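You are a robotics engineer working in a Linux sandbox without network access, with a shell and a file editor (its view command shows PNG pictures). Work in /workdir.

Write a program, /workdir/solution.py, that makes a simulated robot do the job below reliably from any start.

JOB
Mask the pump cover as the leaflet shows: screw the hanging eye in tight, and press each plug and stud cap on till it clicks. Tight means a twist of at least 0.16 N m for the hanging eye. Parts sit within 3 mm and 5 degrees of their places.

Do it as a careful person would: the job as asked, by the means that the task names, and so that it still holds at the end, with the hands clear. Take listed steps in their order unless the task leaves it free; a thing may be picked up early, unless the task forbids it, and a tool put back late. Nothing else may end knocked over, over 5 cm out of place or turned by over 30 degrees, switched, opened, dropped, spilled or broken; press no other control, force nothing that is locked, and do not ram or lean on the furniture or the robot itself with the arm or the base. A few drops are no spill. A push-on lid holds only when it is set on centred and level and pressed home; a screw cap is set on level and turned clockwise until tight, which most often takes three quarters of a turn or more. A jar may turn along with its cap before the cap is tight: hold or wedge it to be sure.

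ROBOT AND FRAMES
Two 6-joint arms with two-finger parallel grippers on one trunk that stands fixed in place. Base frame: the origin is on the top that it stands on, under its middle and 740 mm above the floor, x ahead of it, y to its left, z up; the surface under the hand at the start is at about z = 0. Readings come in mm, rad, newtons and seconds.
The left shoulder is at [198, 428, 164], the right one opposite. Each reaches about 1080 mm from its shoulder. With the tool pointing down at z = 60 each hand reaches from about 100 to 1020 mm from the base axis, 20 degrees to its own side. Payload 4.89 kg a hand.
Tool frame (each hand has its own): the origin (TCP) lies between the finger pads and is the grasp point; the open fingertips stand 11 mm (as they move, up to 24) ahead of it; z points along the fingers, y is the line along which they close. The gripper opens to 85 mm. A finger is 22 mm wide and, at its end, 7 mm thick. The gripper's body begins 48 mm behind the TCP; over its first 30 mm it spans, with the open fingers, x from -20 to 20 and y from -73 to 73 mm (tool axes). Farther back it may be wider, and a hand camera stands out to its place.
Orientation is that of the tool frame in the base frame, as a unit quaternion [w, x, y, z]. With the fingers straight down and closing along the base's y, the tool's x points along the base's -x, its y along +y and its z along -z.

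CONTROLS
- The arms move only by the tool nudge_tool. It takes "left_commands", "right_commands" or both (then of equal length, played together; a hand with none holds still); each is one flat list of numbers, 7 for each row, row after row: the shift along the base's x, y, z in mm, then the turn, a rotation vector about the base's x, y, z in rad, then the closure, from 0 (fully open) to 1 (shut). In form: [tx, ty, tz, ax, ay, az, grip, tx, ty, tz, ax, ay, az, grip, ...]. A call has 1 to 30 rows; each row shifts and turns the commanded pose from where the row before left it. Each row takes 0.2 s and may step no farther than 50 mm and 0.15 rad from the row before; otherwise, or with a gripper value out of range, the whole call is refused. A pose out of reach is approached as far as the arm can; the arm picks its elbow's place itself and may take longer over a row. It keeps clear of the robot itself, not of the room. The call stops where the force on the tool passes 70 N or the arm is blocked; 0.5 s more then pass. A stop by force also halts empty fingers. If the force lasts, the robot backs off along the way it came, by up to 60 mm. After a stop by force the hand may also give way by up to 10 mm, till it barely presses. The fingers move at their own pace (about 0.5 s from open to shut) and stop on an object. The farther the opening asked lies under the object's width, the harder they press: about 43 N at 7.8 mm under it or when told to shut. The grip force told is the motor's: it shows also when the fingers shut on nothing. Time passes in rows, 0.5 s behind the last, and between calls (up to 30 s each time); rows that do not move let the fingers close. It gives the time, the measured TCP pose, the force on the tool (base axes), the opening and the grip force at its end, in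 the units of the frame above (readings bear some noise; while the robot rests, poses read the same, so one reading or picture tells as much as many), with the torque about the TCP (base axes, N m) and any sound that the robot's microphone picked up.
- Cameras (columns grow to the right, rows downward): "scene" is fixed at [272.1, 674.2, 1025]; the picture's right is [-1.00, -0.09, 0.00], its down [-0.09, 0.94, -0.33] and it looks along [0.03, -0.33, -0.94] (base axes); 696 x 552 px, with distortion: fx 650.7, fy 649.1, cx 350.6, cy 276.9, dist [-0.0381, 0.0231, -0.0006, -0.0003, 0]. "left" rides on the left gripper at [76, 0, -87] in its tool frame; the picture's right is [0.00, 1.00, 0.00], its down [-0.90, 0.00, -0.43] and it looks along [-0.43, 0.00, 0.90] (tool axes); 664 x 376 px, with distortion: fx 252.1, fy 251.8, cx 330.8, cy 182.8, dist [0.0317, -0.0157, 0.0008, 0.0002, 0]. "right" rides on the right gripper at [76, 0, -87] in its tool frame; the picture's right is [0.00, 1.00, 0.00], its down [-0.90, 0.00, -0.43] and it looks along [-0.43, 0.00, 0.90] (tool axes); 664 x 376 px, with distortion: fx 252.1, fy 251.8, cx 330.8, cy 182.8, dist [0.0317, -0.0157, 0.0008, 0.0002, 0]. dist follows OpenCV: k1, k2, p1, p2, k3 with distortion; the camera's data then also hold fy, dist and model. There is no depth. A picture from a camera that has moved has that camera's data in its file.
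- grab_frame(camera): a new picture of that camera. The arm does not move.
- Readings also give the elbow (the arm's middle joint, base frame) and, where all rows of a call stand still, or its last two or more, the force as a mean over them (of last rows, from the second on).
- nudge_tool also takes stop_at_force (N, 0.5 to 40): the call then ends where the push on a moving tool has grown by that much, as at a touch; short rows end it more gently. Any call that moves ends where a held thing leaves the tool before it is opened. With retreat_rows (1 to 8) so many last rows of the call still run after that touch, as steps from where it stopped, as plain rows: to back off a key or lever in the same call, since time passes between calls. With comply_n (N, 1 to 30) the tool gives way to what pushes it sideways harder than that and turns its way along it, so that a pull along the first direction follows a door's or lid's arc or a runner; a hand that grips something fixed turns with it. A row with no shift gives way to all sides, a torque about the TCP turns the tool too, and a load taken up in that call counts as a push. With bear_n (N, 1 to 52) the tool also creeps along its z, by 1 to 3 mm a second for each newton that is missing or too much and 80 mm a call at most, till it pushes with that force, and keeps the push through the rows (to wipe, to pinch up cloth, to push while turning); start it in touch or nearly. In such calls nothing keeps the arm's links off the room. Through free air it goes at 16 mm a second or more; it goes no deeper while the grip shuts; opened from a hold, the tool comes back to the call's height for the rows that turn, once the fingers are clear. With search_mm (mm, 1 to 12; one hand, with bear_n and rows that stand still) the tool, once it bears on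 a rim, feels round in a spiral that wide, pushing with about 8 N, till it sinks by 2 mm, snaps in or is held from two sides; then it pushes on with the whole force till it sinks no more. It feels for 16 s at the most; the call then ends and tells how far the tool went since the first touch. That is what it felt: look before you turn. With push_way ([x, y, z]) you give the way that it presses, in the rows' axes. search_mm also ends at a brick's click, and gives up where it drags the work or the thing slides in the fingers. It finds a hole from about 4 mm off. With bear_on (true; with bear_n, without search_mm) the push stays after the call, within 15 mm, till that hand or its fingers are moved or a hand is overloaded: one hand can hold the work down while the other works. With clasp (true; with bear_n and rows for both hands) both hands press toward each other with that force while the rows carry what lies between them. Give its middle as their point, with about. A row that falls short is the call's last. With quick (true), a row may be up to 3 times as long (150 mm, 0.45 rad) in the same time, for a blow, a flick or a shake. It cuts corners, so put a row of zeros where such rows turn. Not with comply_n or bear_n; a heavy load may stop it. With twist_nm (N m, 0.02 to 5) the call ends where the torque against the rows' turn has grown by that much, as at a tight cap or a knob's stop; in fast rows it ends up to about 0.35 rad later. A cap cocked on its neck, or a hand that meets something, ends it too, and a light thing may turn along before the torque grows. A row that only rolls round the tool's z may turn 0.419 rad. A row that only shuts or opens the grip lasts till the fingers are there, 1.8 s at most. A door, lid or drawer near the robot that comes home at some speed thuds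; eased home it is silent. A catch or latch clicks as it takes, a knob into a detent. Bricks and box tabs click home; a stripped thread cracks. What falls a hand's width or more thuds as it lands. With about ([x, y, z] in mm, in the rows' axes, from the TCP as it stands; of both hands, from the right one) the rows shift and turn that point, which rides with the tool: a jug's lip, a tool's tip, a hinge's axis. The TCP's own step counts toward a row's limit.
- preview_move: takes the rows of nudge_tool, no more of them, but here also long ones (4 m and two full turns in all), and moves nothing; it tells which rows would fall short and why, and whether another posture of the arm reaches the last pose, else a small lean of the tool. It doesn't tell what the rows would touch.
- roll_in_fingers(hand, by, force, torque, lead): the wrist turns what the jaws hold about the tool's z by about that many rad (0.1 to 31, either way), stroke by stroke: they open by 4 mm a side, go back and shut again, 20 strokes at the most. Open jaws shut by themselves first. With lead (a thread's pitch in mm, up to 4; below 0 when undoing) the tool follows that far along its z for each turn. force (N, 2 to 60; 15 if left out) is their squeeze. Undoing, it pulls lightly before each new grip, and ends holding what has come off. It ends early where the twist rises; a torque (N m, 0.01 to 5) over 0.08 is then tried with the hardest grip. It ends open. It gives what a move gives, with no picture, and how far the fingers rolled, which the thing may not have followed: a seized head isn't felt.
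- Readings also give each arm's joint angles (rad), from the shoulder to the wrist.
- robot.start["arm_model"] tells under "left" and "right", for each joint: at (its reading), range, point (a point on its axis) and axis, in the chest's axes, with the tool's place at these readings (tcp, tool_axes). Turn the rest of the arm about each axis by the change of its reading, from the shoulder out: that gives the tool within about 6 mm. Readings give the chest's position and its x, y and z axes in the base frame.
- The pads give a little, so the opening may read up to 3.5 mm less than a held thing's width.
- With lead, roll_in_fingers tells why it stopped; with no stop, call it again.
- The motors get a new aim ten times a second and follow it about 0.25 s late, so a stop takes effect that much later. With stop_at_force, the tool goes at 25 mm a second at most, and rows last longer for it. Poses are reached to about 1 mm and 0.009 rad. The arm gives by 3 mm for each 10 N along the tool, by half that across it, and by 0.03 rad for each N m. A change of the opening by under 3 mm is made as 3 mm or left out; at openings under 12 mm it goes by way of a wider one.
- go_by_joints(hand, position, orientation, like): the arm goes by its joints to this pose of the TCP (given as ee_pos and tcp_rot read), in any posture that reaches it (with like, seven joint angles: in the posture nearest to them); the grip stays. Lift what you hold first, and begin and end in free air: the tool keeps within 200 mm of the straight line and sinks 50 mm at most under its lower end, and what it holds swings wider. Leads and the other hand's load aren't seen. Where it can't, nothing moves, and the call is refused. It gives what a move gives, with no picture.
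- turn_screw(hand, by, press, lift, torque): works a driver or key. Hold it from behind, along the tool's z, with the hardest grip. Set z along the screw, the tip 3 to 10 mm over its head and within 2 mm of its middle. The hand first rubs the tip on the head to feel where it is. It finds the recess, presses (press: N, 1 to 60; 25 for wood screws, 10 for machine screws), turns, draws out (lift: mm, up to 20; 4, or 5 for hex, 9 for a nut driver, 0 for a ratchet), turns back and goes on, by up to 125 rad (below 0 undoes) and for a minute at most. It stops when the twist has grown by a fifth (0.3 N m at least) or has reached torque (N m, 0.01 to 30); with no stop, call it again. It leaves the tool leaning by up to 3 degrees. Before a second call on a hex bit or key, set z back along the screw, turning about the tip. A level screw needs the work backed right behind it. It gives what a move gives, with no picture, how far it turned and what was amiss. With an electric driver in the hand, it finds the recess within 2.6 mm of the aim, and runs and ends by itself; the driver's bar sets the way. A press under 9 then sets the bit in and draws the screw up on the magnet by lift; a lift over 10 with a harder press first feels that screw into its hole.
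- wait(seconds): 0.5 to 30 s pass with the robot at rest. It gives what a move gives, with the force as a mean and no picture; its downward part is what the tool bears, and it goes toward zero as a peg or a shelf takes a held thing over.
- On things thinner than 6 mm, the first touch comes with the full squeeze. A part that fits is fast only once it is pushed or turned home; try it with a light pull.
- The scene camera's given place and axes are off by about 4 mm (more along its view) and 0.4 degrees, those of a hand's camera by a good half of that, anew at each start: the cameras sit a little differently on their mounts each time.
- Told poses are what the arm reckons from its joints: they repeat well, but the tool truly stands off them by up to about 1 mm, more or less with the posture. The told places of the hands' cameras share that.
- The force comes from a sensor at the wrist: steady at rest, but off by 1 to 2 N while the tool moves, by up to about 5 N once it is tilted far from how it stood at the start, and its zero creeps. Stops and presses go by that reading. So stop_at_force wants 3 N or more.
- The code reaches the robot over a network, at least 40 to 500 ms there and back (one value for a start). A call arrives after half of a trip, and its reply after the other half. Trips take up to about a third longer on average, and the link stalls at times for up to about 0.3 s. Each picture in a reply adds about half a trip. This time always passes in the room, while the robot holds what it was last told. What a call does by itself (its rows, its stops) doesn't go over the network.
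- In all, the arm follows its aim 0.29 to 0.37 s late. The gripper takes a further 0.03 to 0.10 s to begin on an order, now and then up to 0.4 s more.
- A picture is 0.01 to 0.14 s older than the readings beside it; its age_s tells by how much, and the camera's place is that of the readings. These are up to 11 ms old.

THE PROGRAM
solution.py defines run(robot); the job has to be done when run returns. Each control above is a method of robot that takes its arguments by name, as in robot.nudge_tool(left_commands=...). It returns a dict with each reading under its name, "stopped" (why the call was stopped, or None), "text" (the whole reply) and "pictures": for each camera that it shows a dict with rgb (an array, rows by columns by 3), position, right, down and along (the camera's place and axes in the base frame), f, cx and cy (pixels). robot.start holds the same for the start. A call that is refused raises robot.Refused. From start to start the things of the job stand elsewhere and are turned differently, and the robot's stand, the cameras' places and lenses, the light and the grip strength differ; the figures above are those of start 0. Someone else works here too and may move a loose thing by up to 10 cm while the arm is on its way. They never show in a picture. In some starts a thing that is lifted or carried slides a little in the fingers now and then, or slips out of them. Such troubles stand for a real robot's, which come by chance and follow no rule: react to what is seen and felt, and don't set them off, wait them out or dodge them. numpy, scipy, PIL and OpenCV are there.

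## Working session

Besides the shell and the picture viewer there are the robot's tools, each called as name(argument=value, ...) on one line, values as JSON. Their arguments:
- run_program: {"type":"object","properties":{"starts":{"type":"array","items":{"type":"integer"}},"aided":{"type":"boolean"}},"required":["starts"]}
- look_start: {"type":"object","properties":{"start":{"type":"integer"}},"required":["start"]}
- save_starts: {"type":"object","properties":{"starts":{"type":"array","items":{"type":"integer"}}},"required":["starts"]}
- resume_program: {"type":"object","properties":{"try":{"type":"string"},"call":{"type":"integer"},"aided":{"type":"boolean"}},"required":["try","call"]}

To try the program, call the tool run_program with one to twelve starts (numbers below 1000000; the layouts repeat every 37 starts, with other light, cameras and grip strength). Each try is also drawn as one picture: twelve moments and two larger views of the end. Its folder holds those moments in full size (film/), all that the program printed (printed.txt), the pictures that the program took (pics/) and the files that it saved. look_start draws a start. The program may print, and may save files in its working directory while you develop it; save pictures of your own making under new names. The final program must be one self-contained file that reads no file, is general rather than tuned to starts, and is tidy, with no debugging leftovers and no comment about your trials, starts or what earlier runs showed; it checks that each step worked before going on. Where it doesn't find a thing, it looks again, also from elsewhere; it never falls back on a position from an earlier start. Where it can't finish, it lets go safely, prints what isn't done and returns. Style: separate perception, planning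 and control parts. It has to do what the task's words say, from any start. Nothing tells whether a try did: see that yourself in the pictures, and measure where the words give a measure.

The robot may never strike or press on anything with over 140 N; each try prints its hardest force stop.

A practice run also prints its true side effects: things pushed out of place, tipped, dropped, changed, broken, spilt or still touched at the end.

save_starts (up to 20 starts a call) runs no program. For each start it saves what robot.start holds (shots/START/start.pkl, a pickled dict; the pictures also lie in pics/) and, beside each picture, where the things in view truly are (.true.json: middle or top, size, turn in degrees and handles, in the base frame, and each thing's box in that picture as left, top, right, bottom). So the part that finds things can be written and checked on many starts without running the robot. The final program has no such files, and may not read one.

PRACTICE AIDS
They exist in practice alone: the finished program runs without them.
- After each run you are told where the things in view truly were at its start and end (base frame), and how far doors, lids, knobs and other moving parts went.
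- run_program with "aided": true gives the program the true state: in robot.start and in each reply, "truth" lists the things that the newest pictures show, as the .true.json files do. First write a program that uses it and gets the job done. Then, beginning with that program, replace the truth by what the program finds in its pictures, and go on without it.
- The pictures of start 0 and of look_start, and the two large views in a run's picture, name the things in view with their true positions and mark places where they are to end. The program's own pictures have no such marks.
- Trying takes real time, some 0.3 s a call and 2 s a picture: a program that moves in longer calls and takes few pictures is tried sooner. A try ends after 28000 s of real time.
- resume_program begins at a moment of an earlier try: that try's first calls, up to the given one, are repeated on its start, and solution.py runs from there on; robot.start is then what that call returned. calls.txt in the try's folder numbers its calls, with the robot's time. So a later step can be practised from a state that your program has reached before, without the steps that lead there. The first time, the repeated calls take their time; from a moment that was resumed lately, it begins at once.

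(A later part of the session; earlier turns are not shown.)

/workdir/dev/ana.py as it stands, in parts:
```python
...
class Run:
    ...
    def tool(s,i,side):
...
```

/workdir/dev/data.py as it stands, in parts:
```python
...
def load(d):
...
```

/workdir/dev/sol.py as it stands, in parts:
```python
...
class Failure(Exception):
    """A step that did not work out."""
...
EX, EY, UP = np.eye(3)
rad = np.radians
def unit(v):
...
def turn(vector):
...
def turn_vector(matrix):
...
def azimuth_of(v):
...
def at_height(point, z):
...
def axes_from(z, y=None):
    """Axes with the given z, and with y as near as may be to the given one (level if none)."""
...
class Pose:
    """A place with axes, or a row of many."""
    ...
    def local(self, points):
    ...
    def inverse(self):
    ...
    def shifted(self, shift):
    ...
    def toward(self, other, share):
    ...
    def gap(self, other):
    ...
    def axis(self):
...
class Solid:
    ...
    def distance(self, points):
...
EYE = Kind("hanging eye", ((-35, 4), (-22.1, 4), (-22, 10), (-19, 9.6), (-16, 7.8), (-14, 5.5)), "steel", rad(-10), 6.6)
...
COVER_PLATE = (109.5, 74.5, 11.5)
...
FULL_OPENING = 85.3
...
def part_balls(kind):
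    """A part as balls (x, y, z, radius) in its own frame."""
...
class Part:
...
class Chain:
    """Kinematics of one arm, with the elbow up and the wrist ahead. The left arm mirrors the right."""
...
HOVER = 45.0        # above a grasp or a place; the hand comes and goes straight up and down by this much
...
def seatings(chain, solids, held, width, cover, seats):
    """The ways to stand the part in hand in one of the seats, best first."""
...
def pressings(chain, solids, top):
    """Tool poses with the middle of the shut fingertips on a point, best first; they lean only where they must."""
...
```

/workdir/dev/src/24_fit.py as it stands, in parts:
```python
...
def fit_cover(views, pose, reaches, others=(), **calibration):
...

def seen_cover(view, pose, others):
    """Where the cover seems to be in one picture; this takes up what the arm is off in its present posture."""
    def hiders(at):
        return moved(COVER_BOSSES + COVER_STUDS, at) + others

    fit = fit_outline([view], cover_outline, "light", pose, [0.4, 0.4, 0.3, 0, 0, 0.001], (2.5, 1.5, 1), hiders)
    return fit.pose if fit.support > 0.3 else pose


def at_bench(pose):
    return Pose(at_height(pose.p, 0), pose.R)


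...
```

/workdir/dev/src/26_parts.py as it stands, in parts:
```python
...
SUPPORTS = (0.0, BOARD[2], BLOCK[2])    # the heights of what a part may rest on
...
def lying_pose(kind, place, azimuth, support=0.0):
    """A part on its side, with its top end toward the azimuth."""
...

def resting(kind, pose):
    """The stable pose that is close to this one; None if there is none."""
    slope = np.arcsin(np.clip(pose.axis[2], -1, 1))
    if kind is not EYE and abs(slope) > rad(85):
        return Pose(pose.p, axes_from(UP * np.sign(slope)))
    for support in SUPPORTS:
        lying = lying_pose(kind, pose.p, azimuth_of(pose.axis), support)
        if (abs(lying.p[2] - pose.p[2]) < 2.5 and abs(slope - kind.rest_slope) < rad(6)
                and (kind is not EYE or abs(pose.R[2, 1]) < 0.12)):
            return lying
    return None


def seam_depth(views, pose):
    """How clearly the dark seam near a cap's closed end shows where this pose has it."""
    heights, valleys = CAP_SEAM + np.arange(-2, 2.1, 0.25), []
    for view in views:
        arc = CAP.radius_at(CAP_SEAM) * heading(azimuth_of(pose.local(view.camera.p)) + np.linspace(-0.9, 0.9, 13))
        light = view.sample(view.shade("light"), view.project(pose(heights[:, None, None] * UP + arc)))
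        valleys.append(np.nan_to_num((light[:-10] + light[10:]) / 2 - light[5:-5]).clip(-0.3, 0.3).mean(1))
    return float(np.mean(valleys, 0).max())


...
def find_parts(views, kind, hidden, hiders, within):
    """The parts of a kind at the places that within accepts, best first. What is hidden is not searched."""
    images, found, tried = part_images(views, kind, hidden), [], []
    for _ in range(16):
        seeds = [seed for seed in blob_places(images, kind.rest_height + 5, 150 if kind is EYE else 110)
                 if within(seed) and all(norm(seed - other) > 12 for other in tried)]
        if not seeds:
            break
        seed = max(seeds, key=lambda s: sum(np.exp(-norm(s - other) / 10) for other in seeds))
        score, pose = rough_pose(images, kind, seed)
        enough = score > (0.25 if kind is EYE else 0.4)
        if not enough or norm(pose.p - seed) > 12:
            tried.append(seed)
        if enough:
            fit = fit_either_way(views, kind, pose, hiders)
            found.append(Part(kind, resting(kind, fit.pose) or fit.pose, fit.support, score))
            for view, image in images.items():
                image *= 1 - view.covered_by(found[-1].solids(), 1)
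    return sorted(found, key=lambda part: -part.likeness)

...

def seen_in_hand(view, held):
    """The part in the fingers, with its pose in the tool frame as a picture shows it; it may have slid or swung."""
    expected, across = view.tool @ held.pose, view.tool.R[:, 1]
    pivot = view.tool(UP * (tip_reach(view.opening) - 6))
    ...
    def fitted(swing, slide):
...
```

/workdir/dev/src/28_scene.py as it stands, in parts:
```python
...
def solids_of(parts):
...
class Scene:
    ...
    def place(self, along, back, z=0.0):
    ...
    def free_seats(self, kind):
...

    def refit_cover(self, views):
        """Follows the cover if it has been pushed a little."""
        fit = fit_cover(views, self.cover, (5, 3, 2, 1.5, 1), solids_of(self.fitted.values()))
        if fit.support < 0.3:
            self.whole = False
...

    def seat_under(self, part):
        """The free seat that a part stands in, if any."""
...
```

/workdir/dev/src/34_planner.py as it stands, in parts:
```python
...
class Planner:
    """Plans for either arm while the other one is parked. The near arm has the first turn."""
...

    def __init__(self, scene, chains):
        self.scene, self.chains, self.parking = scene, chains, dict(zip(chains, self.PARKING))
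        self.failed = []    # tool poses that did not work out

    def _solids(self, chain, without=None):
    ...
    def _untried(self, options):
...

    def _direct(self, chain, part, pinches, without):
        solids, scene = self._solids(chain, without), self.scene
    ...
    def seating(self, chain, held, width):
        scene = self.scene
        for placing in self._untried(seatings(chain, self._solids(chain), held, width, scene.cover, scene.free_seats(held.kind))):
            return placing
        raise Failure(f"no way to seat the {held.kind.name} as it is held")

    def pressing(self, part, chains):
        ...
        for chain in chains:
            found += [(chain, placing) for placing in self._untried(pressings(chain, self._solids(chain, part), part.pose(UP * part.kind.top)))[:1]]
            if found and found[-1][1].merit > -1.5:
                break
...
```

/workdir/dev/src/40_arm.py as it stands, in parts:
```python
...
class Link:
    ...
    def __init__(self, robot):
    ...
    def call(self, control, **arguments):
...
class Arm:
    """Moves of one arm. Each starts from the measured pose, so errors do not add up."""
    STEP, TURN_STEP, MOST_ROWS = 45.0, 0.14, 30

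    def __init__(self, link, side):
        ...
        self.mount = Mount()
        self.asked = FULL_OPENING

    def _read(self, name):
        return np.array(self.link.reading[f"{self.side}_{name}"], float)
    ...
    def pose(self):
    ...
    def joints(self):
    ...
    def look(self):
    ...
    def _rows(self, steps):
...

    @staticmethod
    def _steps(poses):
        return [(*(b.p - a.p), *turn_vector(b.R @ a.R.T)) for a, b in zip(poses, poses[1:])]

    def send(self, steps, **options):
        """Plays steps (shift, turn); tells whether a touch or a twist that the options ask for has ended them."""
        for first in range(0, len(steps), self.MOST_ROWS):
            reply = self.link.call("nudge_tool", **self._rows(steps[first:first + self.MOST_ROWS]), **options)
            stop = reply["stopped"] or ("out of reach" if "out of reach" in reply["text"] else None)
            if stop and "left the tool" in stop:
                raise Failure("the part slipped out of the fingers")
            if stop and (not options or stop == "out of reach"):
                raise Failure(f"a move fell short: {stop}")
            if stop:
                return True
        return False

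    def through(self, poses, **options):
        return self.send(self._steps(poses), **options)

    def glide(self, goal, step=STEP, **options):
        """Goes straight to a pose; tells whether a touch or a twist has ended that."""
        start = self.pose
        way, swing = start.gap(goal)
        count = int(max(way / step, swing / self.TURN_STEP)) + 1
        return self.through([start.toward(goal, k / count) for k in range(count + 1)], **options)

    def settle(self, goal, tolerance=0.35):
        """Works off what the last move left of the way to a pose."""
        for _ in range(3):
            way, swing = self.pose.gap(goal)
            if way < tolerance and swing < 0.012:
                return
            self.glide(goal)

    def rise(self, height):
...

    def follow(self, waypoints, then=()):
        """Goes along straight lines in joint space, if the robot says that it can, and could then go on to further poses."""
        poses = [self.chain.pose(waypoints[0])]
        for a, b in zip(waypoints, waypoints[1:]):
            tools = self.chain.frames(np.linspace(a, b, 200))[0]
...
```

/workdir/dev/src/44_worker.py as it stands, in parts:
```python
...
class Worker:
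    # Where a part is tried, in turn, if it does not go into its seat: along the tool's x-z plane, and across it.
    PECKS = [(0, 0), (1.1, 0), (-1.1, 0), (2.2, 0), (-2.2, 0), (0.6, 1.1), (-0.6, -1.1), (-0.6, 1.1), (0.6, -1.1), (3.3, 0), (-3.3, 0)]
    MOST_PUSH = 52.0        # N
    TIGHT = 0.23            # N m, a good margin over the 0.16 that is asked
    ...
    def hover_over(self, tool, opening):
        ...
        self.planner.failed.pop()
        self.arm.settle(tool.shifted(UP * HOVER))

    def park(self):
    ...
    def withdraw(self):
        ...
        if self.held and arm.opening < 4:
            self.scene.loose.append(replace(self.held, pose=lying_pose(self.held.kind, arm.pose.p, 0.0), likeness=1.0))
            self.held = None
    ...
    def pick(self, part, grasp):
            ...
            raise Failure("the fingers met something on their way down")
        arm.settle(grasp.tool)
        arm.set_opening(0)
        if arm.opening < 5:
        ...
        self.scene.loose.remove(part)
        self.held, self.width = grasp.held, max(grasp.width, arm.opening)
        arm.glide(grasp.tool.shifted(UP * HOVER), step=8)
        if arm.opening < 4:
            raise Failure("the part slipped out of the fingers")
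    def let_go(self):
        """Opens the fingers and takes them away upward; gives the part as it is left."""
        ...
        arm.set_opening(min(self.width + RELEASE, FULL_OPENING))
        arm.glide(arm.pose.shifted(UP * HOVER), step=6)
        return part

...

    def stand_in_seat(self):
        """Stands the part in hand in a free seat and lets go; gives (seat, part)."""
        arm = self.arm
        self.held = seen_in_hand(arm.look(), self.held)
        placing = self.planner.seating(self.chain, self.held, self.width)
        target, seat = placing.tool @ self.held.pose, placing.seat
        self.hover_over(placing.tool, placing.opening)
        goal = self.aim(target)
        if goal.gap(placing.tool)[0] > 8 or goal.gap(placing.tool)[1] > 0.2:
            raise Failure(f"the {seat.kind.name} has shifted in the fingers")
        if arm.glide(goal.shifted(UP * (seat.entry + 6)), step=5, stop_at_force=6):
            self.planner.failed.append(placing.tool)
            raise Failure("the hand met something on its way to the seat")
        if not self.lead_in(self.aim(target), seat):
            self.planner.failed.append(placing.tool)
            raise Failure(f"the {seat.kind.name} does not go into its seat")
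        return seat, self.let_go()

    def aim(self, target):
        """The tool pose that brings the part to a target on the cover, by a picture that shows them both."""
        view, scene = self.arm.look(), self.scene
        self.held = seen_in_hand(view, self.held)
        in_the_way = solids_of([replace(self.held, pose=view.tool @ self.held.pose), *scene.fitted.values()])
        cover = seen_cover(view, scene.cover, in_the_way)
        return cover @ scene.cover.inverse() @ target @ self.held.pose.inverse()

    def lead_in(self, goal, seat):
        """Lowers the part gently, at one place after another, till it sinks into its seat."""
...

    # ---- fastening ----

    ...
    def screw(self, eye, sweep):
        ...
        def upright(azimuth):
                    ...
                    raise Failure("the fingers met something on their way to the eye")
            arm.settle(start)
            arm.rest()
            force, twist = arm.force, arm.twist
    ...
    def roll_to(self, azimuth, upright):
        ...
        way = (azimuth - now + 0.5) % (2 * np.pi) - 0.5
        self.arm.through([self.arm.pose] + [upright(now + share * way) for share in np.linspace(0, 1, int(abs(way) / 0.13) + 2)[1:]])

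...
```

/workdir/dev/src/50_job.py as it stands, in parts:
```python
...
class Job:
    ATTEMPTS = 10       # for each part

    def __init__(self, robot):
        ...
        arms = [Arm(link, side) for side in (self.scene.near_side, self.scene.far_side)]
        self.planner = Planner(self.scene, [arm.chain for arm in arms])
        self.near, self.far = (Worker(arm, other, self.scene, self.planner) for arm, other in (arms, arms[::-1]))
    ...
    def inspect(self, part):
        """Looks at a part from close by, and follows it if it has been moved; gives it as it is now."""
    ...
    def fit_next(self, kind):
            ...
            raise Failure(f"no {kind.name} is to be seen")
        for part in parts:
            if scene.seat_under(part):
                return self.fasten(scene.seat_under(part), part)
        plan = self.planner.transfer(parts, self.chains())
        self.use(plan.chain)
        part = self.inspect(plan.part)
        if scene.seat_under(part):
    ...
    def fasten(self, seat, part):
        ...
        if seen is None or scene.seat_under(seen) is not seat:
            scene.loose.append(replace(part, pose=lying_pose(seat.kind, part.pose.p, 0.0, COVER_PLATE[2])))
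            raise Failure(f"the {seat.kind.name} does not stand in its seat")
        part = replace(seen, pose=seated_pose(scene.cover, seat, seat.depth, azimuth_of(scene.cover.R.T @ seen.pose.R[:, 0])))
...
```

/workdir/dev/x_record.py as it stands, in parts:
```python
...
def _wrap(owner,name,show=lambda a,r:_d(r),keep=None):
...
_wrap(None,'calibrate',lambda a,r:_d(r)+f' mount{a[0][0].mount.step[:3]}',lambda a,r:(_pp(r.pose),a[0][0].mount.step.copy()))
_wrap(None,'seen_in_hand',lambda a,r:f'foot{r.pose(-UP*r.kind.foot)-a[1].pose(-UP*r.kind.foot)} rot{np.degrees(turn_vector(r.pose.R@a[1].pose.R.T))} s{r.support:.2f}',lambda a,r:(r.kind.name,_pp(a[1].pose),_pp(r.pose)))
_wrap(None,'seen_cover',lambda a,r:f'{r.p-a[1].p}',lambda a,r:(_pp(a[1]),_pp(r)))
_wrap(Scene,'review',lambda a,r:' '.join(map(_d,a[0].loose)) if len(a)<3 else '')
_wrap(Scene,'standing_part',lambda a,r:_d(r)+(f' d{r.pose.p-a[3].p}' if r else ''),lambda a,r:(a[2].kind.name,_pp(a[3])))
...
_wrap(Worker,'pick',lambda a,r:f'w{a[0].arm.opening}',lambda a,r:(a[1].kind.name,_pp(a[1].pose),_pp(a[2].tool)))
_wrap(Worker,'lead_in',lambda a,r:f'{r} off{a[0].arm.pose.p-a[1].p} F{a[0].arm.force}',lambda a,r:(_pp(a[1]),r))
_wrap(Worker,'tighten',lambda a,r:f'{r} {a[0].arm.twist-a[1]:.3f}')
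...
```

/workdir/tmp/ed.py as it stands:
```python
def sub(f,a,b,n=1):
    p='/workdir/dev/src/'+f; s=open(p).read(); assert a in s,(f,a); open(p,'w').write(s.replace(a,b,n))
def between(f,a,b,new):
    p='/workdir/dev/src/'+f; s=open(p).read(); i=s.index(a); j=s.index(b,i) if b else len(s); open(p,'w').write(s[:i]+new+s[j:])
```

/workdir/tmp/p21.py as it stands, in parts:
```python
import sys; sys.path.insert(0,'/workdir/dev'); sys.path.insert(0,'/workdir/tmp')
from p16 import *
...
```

```bash
cd /workdir && cat > tmp/a3.py <<'E'
import sys; sys.path.insert(0,'/workdir/dev')
from ana import *
R=Run(sys.argv[1]); lo,hi=int(sys.argv[2]),int(sys.argv[3])
for i in range(lo,hi+1):
    n,a,r=R.log[i]
    if n=='grab_frame': print(i,'pic'); continue
    if n=='preview_move': continue
    side=([k.split('_')[0] for k in a if 'commands' in k] or [sys.argv[4] if len(sys.argv)>4 else 'left'])[0]
    rows=np.reshape(a.get(side+'_commands',[0]*7),(-1,7)); o={k:v for k,v in a.items() if 'commands' not in k}
    heard=[l for l in r['text'].splitlines() if l.startswith('heard')]
    print(i,f"t{r['time']:.1f}",n[:5],len(rows),rows[:,:3].sum(0).round(1),f'rot{np.degrees(norm(rows[:,3:6],axis=1).sum()):.0f}',o or '',np.array(r[side+'_ee_pos']),'F',np.array(r[side+'_ft_force']),'w',r[side+'_gripper_width'],(r['stopped'] or '')[:50],*heard)
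E
export OMP_NUM_THREADS=1; python3 tmp/a3.py 022 46 72; python3 tmp/a3.py 022 216 221; python3 tmp/a3.py 022 523 534;  python3 tmp/a3.py 022 292 312
```

```text
47 t65.0 nudge 11 [ 74.   43.1 -18.9] rot77  [590.6 420.8  70. ] F [-0.3  1.   0.9] w 47.3 
48 t65.9 nudge 1 [-0.4  0.1  0.2] rot1  [590.1 420.5  69.7] F [0.1 1.5 0.7] w 47.3 
49 t66.8 nudge 1 [0.1 0.4 0.5] rot0  [589.9 421.6  69.8] F [0.  1.4 1. ] w 47.3 
50 t67.8 nudge 1 [ 0.3 -0.7  0.4] rot1  [590.1 420.6  70.8] F [0.2 1.4 0.6] w 47.3 
51 pic
52 t70.7 nudge 10 [  0.1   0.3 -45.6] rot0 {'stop_at_force': 6} [590.3 420.8  24.5] F [0.  1.  0.8] w 47.3 
53 t71.6 nudge 1 [-0.1  0.1  0.7] rot0  [590.5 420.8  25.6] F [-0.4  1.5  0.4] w 47.3 
54 t72.5 nudge 1 [-0.3  0.1 -0.4] rot0  [590.4 420.9  24.4] F [-0.2  1.6  0.5] w 47.3 
55 t73.4 nudge 1 [-0.2  0.   0.8] rot0  [590.3 420.5  25.4] F [-0.1  1.4  0.7] w 47.3 
56 t75.6 nudge 1 [0. 0. 0.] rot0  [590.2 420.5  25.5] F [-0.5  1.4  0.9] w 36.0 
57 t77.5 nudge 6 [ 0.   0.4 44.7] rot0  [589.7 421.4  70.1] F [-0.2  1.9 -0.4] w 36.0 
58 pic
60 t82.2 nudge 18 [-275.5 -194.9   41. ] rot137  [314.5 226.3 110.8] F [ 0.8  0.  -0.5] w 36.0 
61 t83.1 nudge 1 [-0.7 -0.2  0.9] rot0  [313.4 225.8 112. ] F [ 0.7 -0.1 -0.4] w 36.0 
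62 t84.0 nudge 1 [ 0.4  0.3 -0.3] rot0  [314.5 226.2 111.9] F [ 0.5 -0.2 -0.4] w 36.0 
63 t85.0 nudge 1 [-0.7 -0.1 -0.2] rot0  [313.1 226.7 111.5] F [ 1.2 -0.3  0.3] w 36.0 
64 pic
65 t87.3 nudge 7 [  0.7  -1.1 -31.6] rot5 {'stop_at_force': 6} [314.5 225.6  80. ] F [ 1.  -0.6  0. ] w 36.0 
66 pic
67 t88.4 nudge 1 [-1.2 -0.5 -3.4] rot1  [312.4 224.4  76.8] F [ 1.  -0.8  0.2] w 36.0 
68 t89.4 nudge 1 [ 0.9  0.7 -0.2] rot0  [313.8 225.8  76.6] F [ 0.9 -0.4  0.4] w 36.0 
69 t90.3 nudge 1 [-0.5 -0.7 -0. ] rot0  [314.1 224.6  76. ] F [1.5 0.  0.6] w 36.0 
70 t92.5 nudge 10 [-0.8  0.5 -7.9] rot0 {'stop_at_force': 4} [313.1 225.4  73.4] F [ 0.7 -0.5  0.6] w 36.0 stopped in row 7 (left hand): the force on the too
71 t93.4 nudge 1 [0.  0.  3.2] rot0  [313.1 225.3  76.2] F [ 0.8 -0.5 -0.6] w 36.0 
72 t94.3 nudge 1 [-0.3 -1.1  0.4] rot0  [312.5 224.2  76.8] F [ 0.6 -0.9 -0.6] w 36.0 
216 t272.1 nudge 1 [0.  0.  2.9] rot0  [318.6 225.8  76. ] F [ 0.9  0.1 -0.3] w 35.5 
217 t273.2 wait 1 [0 0 0] rot0 {'seconds': 0.5} [318.6 225.8  75.9] F [ 1.   0.  -0.5] w 35.5 
218 t274.7 nudge 4 [ 0.  0. 45.] rot0  [318.8 225.5 120.7] F [ 0.7 -0.2 -0.6] w 35.5 
220 t282.4 nudge 24 [129.1 226.4 -51.9] rot188  [406.2 332.1 102.3] F [ 1.1 -0.1  0.6] w 0.0 stopped in row 13 (left hand): the held thing left
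221 t283.5 wait 1 [0 0 0] rot0 {'seconds': 0.5} [406.1 332.1 102.4] F [ 1.3 -0.3  0.6] w 0.0 
523 t738.9 nudge 6 [-0.4  0.5 44.4] rot0  [433.9 511.   72. ] F [ 0.8 -0.2 -0.9] w 18.0 
524 pic
526 t744.4 nudge 22 [ -34.  -273.6   41.2] rot173  [399.9 237.2 113.2] F [ 1.5  0.6 -0.1] w 18.0 
527 t745.3 nudge 1 [-0.5  0.3 -0.3] rot0  [399.3 238.  113.2] F [ 1.3  0.6 -0.1] w 18.0 
528 t746.2 nudge 1 [ 0.1 -0.5 -0.3] rot0  [399.6 237.3 113. ] F [ 1.6  0.2 -0.2] w 18.0 
529 pic
530 t747.5 wait 1 [0 0 0] rot0 {'seconds': 0.5} [399.6 237.4 113. ] F [ 1.6  0.2 -0.4] w 18.0 
531 t748.7 nudge 2 [ 0.   0.  22.5] rot0  [399.7 237.4 135.4] F [ 1.5  0.1 -0.1] w 18.0 
533 t759.2 nudge 22 [ 39.2 280.8 -60. ] rot172  [439.  514.   75.8] F [ 1.8 -0.9  0.2] w 0.0 stopped in row 22 (left hand): the held thing left
534 t760.3 wait 1 [0 0 0] rot0 {'seconds': 0.5} [439.  513.9  75.9] F [ 1.4 -0.8 -0.1] w 0.0 
292 pic
294 t364.3 nudge 15 [ 45.7 -65.  -21.2] rot115  [304.8 209.8 120.3] F [ 0.4 -0.2 -0.2] w 44.4 
295 t365.3 nudge 1 [-0.8 -0.7 -1. ] rot0  [303.9 209.8 119. ] F [0.8 0.  0. ] w 44.4 
296 t366.2 nudge 1 [ 0.1 -0.7  0.3] rot0  [304.  208.4 119.3] F [0.2 0.1 0. ] w 44.4 
297 t367.1 nudge 1 [ 0.   0.7 -0. ] rot0  [304.  208.4 119.2] F [0.5 0.2 0.5] w 44.4 
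298 t370.9 nudge 15 [  0.    0.7 -44.9] rot0 {'stop_at_force': 6} [304.  209.2  74.2] F [ 0.5 -1.   0.6] w 44.4 
299 t371.9 wait 1 [0 0 0] rot0 {'seconds': 0.5} [304.  209.2  74.3] F [ 0.3 -0.5  0.5] w 44.4 
300 t373.7 nudge 1 [0. 0. 0.] rot0  [304.2 209.4  74.5] F [1.7 0.9 1.1] w 7.7 
301 t376.4 nudge 10 [ 0.   0.  -0.2] rot69 {'twist_nm': 0.1} [304.1 209.4  74.3] F [0.6 0.  0.7] w 7.7 
302 t377.6 nudge 1 [0. 0. 0.] rot0  [304.1 209.4  74.2] F [ 0.2 -0.3  0.5] w 44.0 
303 t383.3 nudge 25 [-0.1 -0.3  0.1] rot180  [304.  209.   74.4] F [ 0.4 -0.2  0.2] w 44.0 
304 t384.4 wait 1 [0 0 0] rot0 {'seconds': 0.5} [304.  209.   74.4] F [ 0.4 -0.6  0.2] w 44.0 
305 t386.1 nudge 1 [0. 0. 0.] rot0  [304.  209.   74.5] F [ 0.5 -0.4  1. ] w 8.0 
306 t393.1 nudge 25 [ 0.   0.  -0.6] rot180 {'twist_nm': 0.1} [303.8 209.8  74. ] F [2.8 3.8 0.2] w 8.0 
307 t394.6 nudge 1 [0. 0. 0.] rot0  [303.8 209.8  74. ] F [ 0.4 -0.6 -0.3] w 44.0 
308 t400.4 nudge 25 [ 0.3 -0.4  0.3] rot180  [304.2 208.4  74.5] F [ 0.6 -0.2  0. ] w 44.0 
309 t401.3 nudge 1 [-0.1  1.  -0.2] rot0  [303.7 209.6  74.6] F [ 0.7 -0.5 -0.4] w 44.0 
310 t402.2 nudge 1 [ 0.4 -0.2 -0.3] rot0  [303.7 209.6  74.6] F [ 1.  -0.4 -0.4] w 44.0 
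311 t403.1 nudge 1 [ 0.4 -0.2 -0.3] rot0  [305.2 209.2  74.5] F [ 0.6 -0.4  0.5] w 44.0 
312 t404.2 wait 1 [0 0 0] rot0 {'seconds': 0.5} [305.2 209.1  74.4] F [ 0.5 -0.4  0.5] w 44.0 
```

```bash
cd /workdir && cat > tmp/a4.py <<'E'
import sys; sys.path.insert(0,'/workdir/dev')
from ana import *
R=Run('022'); side='left'; ch=Chain(side,R.start); cmd=R.tool(0,side); qprev=ch.joints(cmd)
np.set_printoptions(precision=1,suppress=True,linewidth=200,sign=' ')
print(R.log[60][2]['left_ee_pos'],R.log[60][2]['left_tcp_rot'],R.log[60][2]['left_joint angles'])
for i in range(1,70):
    n,a,r=R.log[i]
    if n!='nudge_tool' or side+'_commands' not in a: continue
    for row in np.reshape(a[side+'_commands'],(-1,7)):
        last=cmd; cmd=Pose(cmd.p+row[:3],turn(row[3:6])@cmd.R)
    m=R.tool(i,side); q=np.delete(r[side+'_joint angles'],2); qc=ch.joints(cmd)
    if i>36: print(i,'dp',m.p-cmd.p,'dq',1000*(q-qc),'lastrow',(1000*(qc-ch.joints(last))).round(0),'moved',(1000*(q-qprev)).round(0))
    qprev=q
E
OMP_NUM_THREADS=1 python3 tmp/a4.py
```

```text
[314.5, 226.3, 110.8] [0.206, 0.773, 0.48, -0.359] [-0.305, -0.15, 0.0, 2.416, 1.578, 1.018, -2.538]
38 dp [ 0.   0.2 -1.1] dq [ 1.7  2.  -1.7 -5.5  0.2  5.5] lastrow [-43.  84. -25.  46.  32. -84.] moved [ -565.  1117.  -334.   602.   419. -1099.]
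41 dp [ 0.2  0.5 -0.5] dq [-0.5  0.1 -0.8  0.2 -1.3  0.6] lastrow [-58.   7. -21. -10. -87.  30.] moved [-351.   42. -127.  -52. -522.  174.]
44 dp [-0.4  0.5 -1. ] dq [-0.9 -2.8  6.3 12.2 -0.1  1.9] lastrow [ 14. -73.  96.  24.   1.  15.] moved [  58. -302.  398.  110.    4.   61.]
47 dp [ 0.3  0.2 -0.1] dq [ 1.   0.1 -1.9  0.5  1.9  2.3] lastrow [-15.  65. -74. -98.  35.  89.] moved [  157.   634.  -903. -1084.   408.  1147.]
48 dp [ 0.2 -0.2 -0.6] dq [-1.7  2.7 -1.9 -2.1 -5.  -0.4] lastrow [ 3. -3.  4.  5.  7.  1.] moved [ 0.  0.  4.  2.  0. -2.]
49 dp [-0.1  0.5 -0.9] dq [-0.5 -0.4  3.3  4.9 -0.7  4.4] lastrow [ 2. -2.  2.  3.  6. -1.] moved [ 3. -5.  7. 10. 10.  4.]
50 dp [-0.2  0.1 -0.3] dq [-1.  -0.2  1.8  2.2  0.6 -3.2] lastrow [-1.  3. -5. -7. -6. -1.] moved [ -2.   3.  -7. -10.  -5.  -9.]
52 dp [-0.2 -0.  -1. ] dq [-1.3 -1.   5.5  5.5 -4.3 -1.6] lastrow [-0.  6.  3.  9. -0.  1.] moved [-1. 53. 40. 96. -5.  7.]
53 dp [ 0.1 -0.2 -0.5] dq [-0.3  1.5 -0.9  0.1 -0.3  0.3] lastrow [ 2.  3. -5. -8.  5.  0.] moved [  3.   5. -11. -13.   9.   2.]
54 dp [ 0.3 -0.2 -1.3] dq [-0.5  4.1 -3.4 -1.7 -3.8 -2.5] lastrow [-3. -3.  5.  6. -5. -1.] moved [-3.  0.  2.  4. -9. -4.]
55 dp [ 0.4 -0.6 -1.1] dq [ 2.7  3.5 -1.3 -0.6  0.8  2.6] lastrow [ 2. -4.  5.  6.  4.  1.] moved [ 5. -5.  7.  7.  9.  6.]
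56 dp [ 0.3 -0.6 -1. ] dq [ 2.7  3.5 -1.3 -0.6  0.8  2.6] lastrow [ 0.  0.  0.  0.  0.  0.] moved [ 0.  0.  0.  0.  0.  0.]
57 dp [-0.3 -0.2 -1. ] dq [ 0.9  1.1  0.1 -2.2  0.1 -0.3] lastrow [ -1.  -8.  -7. -16.  -1.  -1.] moved [ -5. -55. -35. -93.  -6.  -6.]
60 dp [ 0.1 -0.4 -1.3] dq [ 2.   1.8  3.3  5.4 -0.4  2.6] lastrow [  -8.  -45.   57.   15.  -41. -128.] moved [ -143.  -832.  1041.   285.  -760. -2323.]
61 dp [-0.3 -0.7 -1. ] dq [ 1.1  4.4  2.2  1.4 -1.4  2.5] lastrow [ 1. -7.  1. -1.  1.  0.] moved [ 0. -4.  0. -5.  0.  0.]
62 dp [ 0.4 -0.6 -0.7] dq [ 0.5  1.7  1.9  2.9 -2.8  2. ] lastrow [ 1. -2.  1.  5.  1.  0.] moved [ 0. -5.  1.  7.  0.  0.]
63 dp [-0.3 -0.  -0.9] dq [ 0.9  2.4  1.  -1.2  1.  -4.9] lastrow [ 1.  1. -0. -2.  1. -0.] moved [ 1.  2. -1. -6.  5. -7.]
65 dp [ 0.4 -0.1 -0.8] dq [ 0.1  2.7 -0.3  3.  -0.6  2.5] lastrow [  7.   9.   5.  24.   6.  15.] moved [  47.   56.   38.  173.   36.  110.]
67 dp [-0.5 -0.8 -0.6] dq [ 0.7  0.2  2.5  2.9 -2.9  2.7] lastrow [ -8.   3.  13.  14.  -8. -19.] moved [ -7.   0.  16.  14. -10. -19.]
68 dp [-0.  -0.1 -0.5] dq [-0.4 -0.2  2.7  4.5 -2.2  1.6] lastrow [ 0.  5. -4. -2.  2. -2.] moved [-1.  5. -4.  0.  3. -3.]
69 dp [ 0.7 -0.6 -1.1] dq [ 5.2  6.4 -2.   4.9 -1.  -2.6] lastrow [ 1. -2.  2.  2. -1.  4.] moved [ 7.  5. -3.  2.  0.  0.]
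```

```bash
cd /workdir && cat > tmp/a5.py <<'E'
import sys; sys.path.insert(0,'/workdir/dev')
from ana import *
R=Run('022'); side='left'
T=[R.tool(i,side) for i,(n,a,r) in enumerate(R.log) if n=='nudge_tool' and side+'_commands' in a and not r['stopped'] and norm(np.reshape(a[side+'_commands'],(-1,7))[:,:6])>0]
P=Pose.row(T); print(len(T))
steps=np.arange(0.5,3,0.0002)
def per(x,steps):
    s=np.abs(np.exp(2j*np.pi*x[None]/steps[:,None]).mean(1)); k=s.argmax(); return f'{steps[k]:.4f}:{s[k]:.2f}'
for off in (0,-50,-100,-142,-150,-242):
    p=P.p+off*P.axis; print(off,[per(p[:,k],steps) for k in range(3)])
Q=np.array([np.delete(r[side+'_joint angles'],2) for i,(n,a,r) in enumerate(R.log) if n=='nudge_tool'])
print([per(Q[:,k]*1000,np.arange(2.1,15,0.001)) for k in range(6)])
E
OMP_NUM_THREADS=1 python3 tmp/a5.py; OMP_NUM_THREADS=1 python3 tmp/a3.py 022 72 100
```

```text
421
0 ['2.4650:0.18', '1.3634:0.19', '2.8630:0.29']
-50 ['2.1546:0.15', '2.6426:0.16', '2.9998:0.29']
-100 ['2.8064:0.16', '2.5300:0.14', '2.8360:0.27']
-142 ['2.9658:0.13', '1.0426:0.17', '2.9842:0.23']
-150 ['0.8170:0.14', '1.4202:0.13', '2.5878:0.19']
-242 ['2.7660:0.15', '0.8976:0.13', '2.6012:0.15']
['2.3420:0.56', '2.3410:0.51', '2.3420:0.54', '2.3420:0.55', '2.3410:0.48', '2.3420:0.41']
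72 t94.3 nudge 1 [-0.3 -1.1  0.4] rot0  [312.5 224.2  76.8] F [ 0.6 -0.9 -0.6] w 36.0 
73 t95.2 nudge 1 [ 0.3 -0.  -0.2] rot0  [313.3 224.2  76.6] F [ 1.  -0.4 -0.4] w 36.0 
74 t96.2 nudge 1 [-0.5 -0.  -0. ] rot0  [312.2 224.   76.6] F [ 1.4 -0.1 -0.4] w 36.0 
75 t98.3 nudge 11 [ 0.6  0.2 -8.5] rot0 {'stop_at_force': 4} [313.2 224.3  73.2] F [ 0.1 -1.   0.9] w 36.0 stopped in row 8 (left hand): the force on the too
76 t99.2 nudge 1 [0.  0.  3.4] rot0  [313.2 224.2  76.6] F [ 1.1 -0.1 -0.2] w 36.0 
77 t100.2 nudge 1 [ 0.6  1.9 -0. ] rot1  [313.8 225.6  76.5] F [ 0.5 -0.2 -0.2] w 36.0 
78 t101.1 nudge 1 [0.  0.5 0.1] rot0  [313.8 226.6  76.3] F [ 0.6 -0.9 -0.4] w 36.0 
79 t102.0 nudge 1 [ 0.  -0.5  0.3] rot0  [313.6 225.6  77. ] F [ 0.5 -0.5 -0.3] w 36.0 
80 t104.3 nudge 12 [ 0.2  0.5 -8.9] rot0 {'stop_at_force': 4} [313.6 225.7  73.3] F [ 0.5 -0.9  0.7] w 36.0 stopped in row 8 (left hand): the force on the too
81 t105.2 nudge 1 [0.  0.  3.3] rot0  [313.6 225.6  76.7] F [ 0.5 -0.7 -1. ] w 36.0 
82 t106.2 nudge 1 [-1.3 -2.4 -0.1] rot0  [312.  223.   76.7] F [ 1.3 -0.1 -0.2] w 36.0 
83 t107.1 nudge 1 [ 0.3  0.2 -0.1] rot0  [313.1 223.1  76.5] F [ 0.9 -0.3 -0.5] w 36.0 
84 t108.0 nudge 1 [-0.8  0.1  0.1] rot0  [311.4 224.2  76.2] F [ 0.7 -0.3 -0.6] w 36.0 
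85 t110.2 nudge 11 [ 0.9 -1.  -8.1] rot1 {'stop_at_force': 4} [312.7 223.4  72.9] F [ 0.5 -0.6  1. ] w 36.0 stopped in row 8 (left hand): the force on the too
86 t111.1 nudge 1 [0.  0.  3.7] rot0  [312.6 223.4  77.2] F [ 0.7 -0.5 -0.4] w 36.0 
87 t112.1 nudge 1 [ 1.7  3.7 -0.6] rot0  [313.5 226.8  76. ] F [ 0.8 -0.6 -0.7] w 36.0 
88 t113.0 nudge 1 [0.8 0.3 0.6] rot0  [314.4 226.8  76.6] F [ 0.8 -0.9 -0.5] w 36.0 
89 t113.9 nudge 1 [-0.1  0.3 -0. ] rot0  [314.3 226.8  76.5] F [ 0.9 -0.6 -0.4] w 36.0 
90 t115.9 nudge 11 [ 0.   0.3 -8.4] rot0 {'stop_at_force': 4} [314.8 227.8  73.5] F [ 0.5 -1.2  1.3] w 36.0 stopped in row 7 (left hand): the force on the too
91 t116.9 nudge 1 [0.  0.  3.1] rot0  [314.8 227.9  76.4] F [ 0.2 -0.4 -0.2] w 36.0 
92 t117.8 nudge 1 [-0.8 -3.8  0.2] rot0  [313.4 223.8  77. ] F [ 1.  -0.4 -0.4] w 36.0 
93 t118.7 nudge 1 [ 0.6  0.3 -0.4] rot0  [314.6 223.9  75.8] F [ 0.6 -0.6 -0.2] w 36.0 
94 t119.6 nudge 1 [-0.6  0.2  0.8] rot0  [313.2 224.5  76.9] F [ 0.8 -0.4 -0.2] w 36.0 
95 t121.8 nudge 12 [ 0.8 -0.4 -8.8] rot0 {'stop_at_force': 4} [314.5 223.8  73.3] F [ 0.2 -0.5  0.4] w 36.0 stopped in row 8 (left hand): the force on the too
96 t122.8 nudge 1 [0.  0.  3.3] rot0  [314.3 223.8  76.4] F [ 0.2 -0.7 -0.3] w 36.0 
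97 t123.7 nudge 1 [-1.7  2.4  0.2] rot0  [312.7 226.4  77. ] F [ 0.9  0.  -0.5] w 36.0 
98 t124.6 nudge 1 [-0.1 -0.2 -0.4] rot0  [312.5 226.4  76.8] F [ 0.8 -1.  -0.7] w 36.0 
99 t125.5 nudge 1 [ 0.1 -0.2 -0.2] rot0  [312.5 226.5  75.8] F [ 0.4 -0.7 -0.6] w 36.0 
100 t127.6 nudge 10 [ 0.1 -0.3 -7.7] rot0 {'stop_at_force': 4} [312.4 226.7  73.2] F [ 0.4 -0.8  0.4] w 36.0 stopped in row 7 (left hand): the force on the too
```

```bash
cd /workdir
cat > tmp/e1.py <<'E'
import sys; sys.path.insert(0,'/workdir/tmp')
from ed import *
f='40_arm.py'
sub(f,'''    """Moves of one arm. Each starts from the measured pose, so errors do not add up."""
    STEP, TURN_STEP, MOST_ROWS = 45.0, 0.14, 30
''','''    """Moves of one arm. Rows are steps from the commanded pose; aim follows that pose, guided by the readings."""
    STEP, TURN_STEP, MOST_ROWS = 45.0, 0.13, 30
''')
sub(f,'''        self.asked = FULL_OPENING

    def _read''','''        self.aim, self.asked = self.pose, FULL_OPENING

    def _read''')
between(f,'    def send(self','    def follow(','''    def send(self, steps, **options):
        """Plays steps (shift, turn); tells whether a touch or a twist that the options ask for has ended them."""
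        for first in range(0, len(steps), self.MOST_ROWS):
            rows = np.array(steps[first:first + self.MOST_ROWS], float)
            reply = self.link.call("nudge_tool", **self._rows(rows), **options)
            stop = reply["stopped"] or ("out of reach" if "out of reach" in reply["text"] else None)
            for row in rows:
                self.aim = Pose(self.aim.p + row[:3], turn(row[3:]) @ self.aim.R)
            way, swing = self.aim.gap(self.pose)
            self.aim = self.aim.toward(self.pose, 1.0 if stop or way > 1.6 or swing > 0.03 else 0.25)
            if stop and "left the tool" in stop:
                raise Failure("the part slipped out of the fingers")
            if stop and (not options or stop == "out of reach"):
                raise Failure(f"a move fell short: {stop}")
            if stop:
                return True
        return False

    def through(self, poses, **options):
        return self.send(self._steps(poses), **options)

    def glide(self, goal, step=STEP, **options):
        """Goes straight to a pose; tells whether a touch or a twist has ended that."""
        way, swing = self.aim.gap(goal)
        count = int(max(way / step, swing / self.TURN_STEP)) + 1
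        return self.through([self.aim.toward(goal, (k + 1) / count) for k in range(count)], **options)

    def rise(self, height, step=15):
        self.glide(self.aim.shifted(UP * height), step)

''')
sub(f,'''    @staticmethod
    def _steps(poses):
        return [(*(b.p - a.p), *turn_vector(b.R @ a.R.T)) for a, b in zip(poses, poses[1:])]
''','''    def _steps(self, poses):
        return [(*(b.p - a.p), *turn_vector(b.R @ a.R.T)) for a, b in zip([self.aim, *poses], poses)]
''')
sub(f,"        poses = [self.chain.pose(waypoints[0])]\n","        poses = []\n")

f='44_worker.py'
sub(f,"    PECKS = [(0, 0), (1.1, 0), (-1.1, 0), (2.2, 0), (-2.2, 0), (0.6, 1.1), (-0.6, -1.1), (-0.6, 1.1), (0.6, -1.1), (3.3, 0), (-3.3, 0)]\n",
"    PECKS = [(0, 0), (1.2, 0), (-1.2, 0), (0, 1.1), (0, -1.1), (2.4, 0), (-2.4, 0),\n             (1.4, 1.1), (-1.4, -1.1), (-1.4, 1.1), (1.4, -1.1), (3.6, 0), (-3.6, 0)]\n")
sub(f,"        self.arm.settle(tool.shifted(UP * HOVER))\n","")
sub(f,"        arm.settle(grasp.tool)\n","")
sub(f,'''        self.held, self.width = grasp.held, max(grasp.width, arm.opening)
        arm.glide(grasp.tool.shifted(UP * HOVER), step=8)
''','''        x, _, z = grasp.tool.local(arm.pose.p)
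        self.held, self.width = replace(grasp.held, pose=grasp.held.pose.shifted([-x, 0, -z])), max(grasp.width, arm.opening)
        arm.rise(HOVER, step=8)
''')
sub(f,"        arm.glide(arm.pose.shifted(UP * HOVER), step=6)\n","        arm.rise(HOVER, step=6)\n")
between(f,'    def stand_in_seat','    # ---- fastening','''    def stand_in_seat(self):
        """Stands the part in hand in a free seat and lets go; gives (seat, part)."""
        arm, scene = self.arm, self.scene
        placing = self.planner.seating(self.chain, self.held, self.width)
        seat, on_cover = placing.seat, scene.cover.inverse() @ placing.tool
        self.hover_over(placing.tool, placing.opening)
        scene.refit_cover([arm.look()], [replace(self.held, pose=arm.pose @ self.held.pose)])
        goal = scene.cover @ on_cover
        if arm.glide(goal.shifted(UP * (seat.entry + 5)), step=4, stop_at_force=6) or not self.lead_in(goal, seat):
            self.planner.failed.append(placing.tool)
            raise Failure(f"the {seat.kind.name} does not go into its seat")
        return seat, self.let_go()

    def lead_in(self, goal, seat):
        """Lowers the part gently, at one place after another, till it sinks into its seat."""
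        arm, across, clear = self.arm, unit(at_height(goal.R[:, 1], 0)), goal.p[2] + seat.entry + 3
        for count, (along, aside) in enumerate(self.PECKS):
            tried = goal.shifted(along * np.cross(across, UP) + aside * across)
            if count:
                clear = max(clear, arm.pose.p[2] + 2.5)
                arm.through([Pose(at_height(place, clear), goal.R) for place in (arm.aim.p, arm.aim.p, tried.p)])
            arm.glide(tried, step=0.8, stop_at_force=4)
            if seat.entry - (arm.pose.p[2] - goal.p[2]) > 3.5:
                return True
        return False

''')
sub(f,"            arm.settle(start)\n","")
sub(f,"self.arm.through([self.arm.pose] + [upright(now + share * way) for share in np.linspace(0, 1, int(abs(way) / 0.13) + 2)[1:]])","self.arm.through([upright(now + share * way) for share in np.linspace(0, 1, int(abs(way) / Arm.TURN_STEP) + 2)[1:]])")
sub(f,"self.scene.loose.append(replace(self.held, pose=lying_pose(self.held.kind, arm.pose.p, 0.0), likeness=1.0))","self.scene.lose(self.held.kind, arm.pose.p)")

f='26_parts.py'
between(f,'\n\ndef seen_in_hand',None,'\n\n')
between(f,'def resting','def seam_depth','''def resting(kind, pose, solids):
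    """The stable pose that is close to this one; None if there is none. Near the solids a part may lean."""
    balls, slope = part_balls(kind), np.arcsin(np.clip(pose.axis[2], -1, 1))
    alone = all((solid.distance(pose(balls[:, :3])) - balls[:, 3]).min() > 5 for solid in solids)
    height_slack, slope_slack = (4.0, rad(15)) if alone else (2.5, rad(6))
    if kind is not EYE and abs(slope) > np.pi / 2 - slope_slack:
        return Pose(pose.p, axes_from(UP * np.sign(slope)))
    for support in SUPPORTS:
        lying = lying_pose(kind, pose.p, azimuth_of(pose.axis), support)
        if (abs(lying.p[2] - pose.p[2]) < height_slack and abs(slope - kind.rest_slope) < slope_slack
                and (kind is not EYE or abs(pose.R[2, 1]) < 1.2 * slope_slack)):
            return lying
    return None


''')
sub(f,"resting(kind, fit.pose) or","resting(kind, fit.pose, hiders) or")
between('24_fit.py','def seen_cover','def at_bench','')

f='28_scene.py'
sub(f,'''    def refit_cover(self, views):
        """Follows the cover if it has been pushed a little."""
        fit = fit_cover(views, self.cover, (5, 3, 2, 1.5, 1), solids_of(self.fitted.values()))
''','''    def refit_cover(self, views, parts=()):
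        """Follows the cover if it has been pushed a little; the given parts may hide some of it."""
        fit = fit_cover(views, self.cover, (4, 3, 2, 1.5, 1), solids_of([*self.fitted.values(), *parts]))
''')
sub(f,'''    def seat_under(self''','''    def lose(self, kind, place):
        """Notes that a part has fallen somewhere about a place."""
        self.loose.append(Part(kind, lying_pose(kind, place, 0.0), support=0.0, likeness=1.0))

    def seat_under(self''')

f='34_planner.py'
sub(f,'''    def __init__(self, scene, chains):
        self.scene, self.chains, self.parking = scene, chains, dict(zip(chains, self.PARKING))
''','''    def __init__(self, scene, chains, posture_of):
        self.scene, self.chains, self.parking = scene, chains, dict(zip(chains, self.PARKING))
        self.posture_of = posture_of    # gives the joint angles that a chain has now
''')
sub(f,'''    def _direct(self''','''    def _handiest(self, chain, placings):
        """The best of the placings, with the way to it counted in; None if there is none."""
        return max(self._untried(placings), default=None,
                   key=lambda placing: placing.merit - 0.2 * np.abs(chain.joints(placing.tool) - self.posture_of(chain)).max())

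    def _direct(self''')
sub(f,'''        for placing in self._untried(seatings(chain, self._solids(chain), held, width, scene.cover, scene.free_seats(held.kind))):
            return placing
        raise Failure(f"no way to seat the {held.kind.name} as it is held")
''','''        placing = self._handiest(chain, seatings(chain, self._solids(chain), held, width, scene.cover, scene.free_seats(held.kind)))
        if placing is None:
            raise Failure(f"no way to seat the {held.kind.name} as it is held")
        return placing
''')
sub(f,'''            found += [(chain, placing) for placing in self._untried(pressings(chain, self._solids(chain, part), part.pose(UP * part.kind.top)))[:1]]
''','''            placing = self._handiest(chain, pressings(chain, self._solids(chain, part), part.pose(UP * part.kind.top)))
            found += [(chain, placing)] if placing else []
''')
f='50_job.py'
sub(f,"Planner(self.scene, [arm.chain for arm in arms])","Planner(self.scene, [arm.chain for arm in arms], lambda chain: arms[chain is arms[1].chain].joints)")
sub(f,"    ATTEMPTS = 10 ","    ATTEMPTS = 14 ")
sub(f,'''        for part in parts:
            if scene.seat_under(part):
''','''        for part in parts:
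            if not part.support:
                self.inspect(part)
                return False
            if scene.seat_under(part):
''')
sub(f,"            scene.loose.append(replace(part, pose=lying_pose(seat.kind, part.pose.p, 0.0, COVER_PLATE[2])))\n","            scene.lose(seat.kind, part.pose.p)\n")
E
python3 tmp/e1.py && python3 - <<'E'
import re
s=open('/workdir/dev/x_record.py').read()
s='\n'.join(l for l in s.split('\n') if 'seen_in_hand' not in l and 'seen_cover' not in l)
s=s.replace("_wrap(Scene,'review'","_wrap(None,'fit_cover',lambda a,r:f'd{r.pose.p-a[1].p} {np.degrees(r.pose.gap(a[1])[1]):.2f} s{r.support:.2f} n{r.seen}')\n_wrap(Scene,'review'")
s=s.replace("f'{r} off{a[0].arm.pose.p-a[1].p} F{a[0].arm.force}'","f'{r} off{a[0].arm.pose.p-a[1].p} F{a[0].arm.force}'")
open('/workdir/dev/x_record.py','w').write(s)
E
python3 dev/build.py x_record.py && python3 -c "
import sys; sys.path.insert(0,'dev'); import solution"; python3 -c "
import pickle; s=pickle.load(open('/workdir/shots/0/start.pkl','rb')); print(s['arm_model']['left']['range'])"; grep -n "Planner(" -r tmp/*.py dev/*.py | head
```

```text
[[-2.96706, 2.96706], [-1.65806, 1.95477], [0.0, 0.0], [0.03491, 2.86234], [-1.15192, 4.76475], [-2.96706, 2.96706], [-3.05433, 3.05433]]
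tmp/e1.py:157:sub(f,"Planner(self.scene, [arm.chain for arm in arms])","Planner(self.scene, [arm.chain for arm in arms], lambda chain: arms[chain is arms[1].chain].joints)")
dev/sol.py:1877:        self.planner = Planner(self.scene, [arm.chain for arm in arms], lambda chain: arms[chain is arms[1].chain].joints)
```

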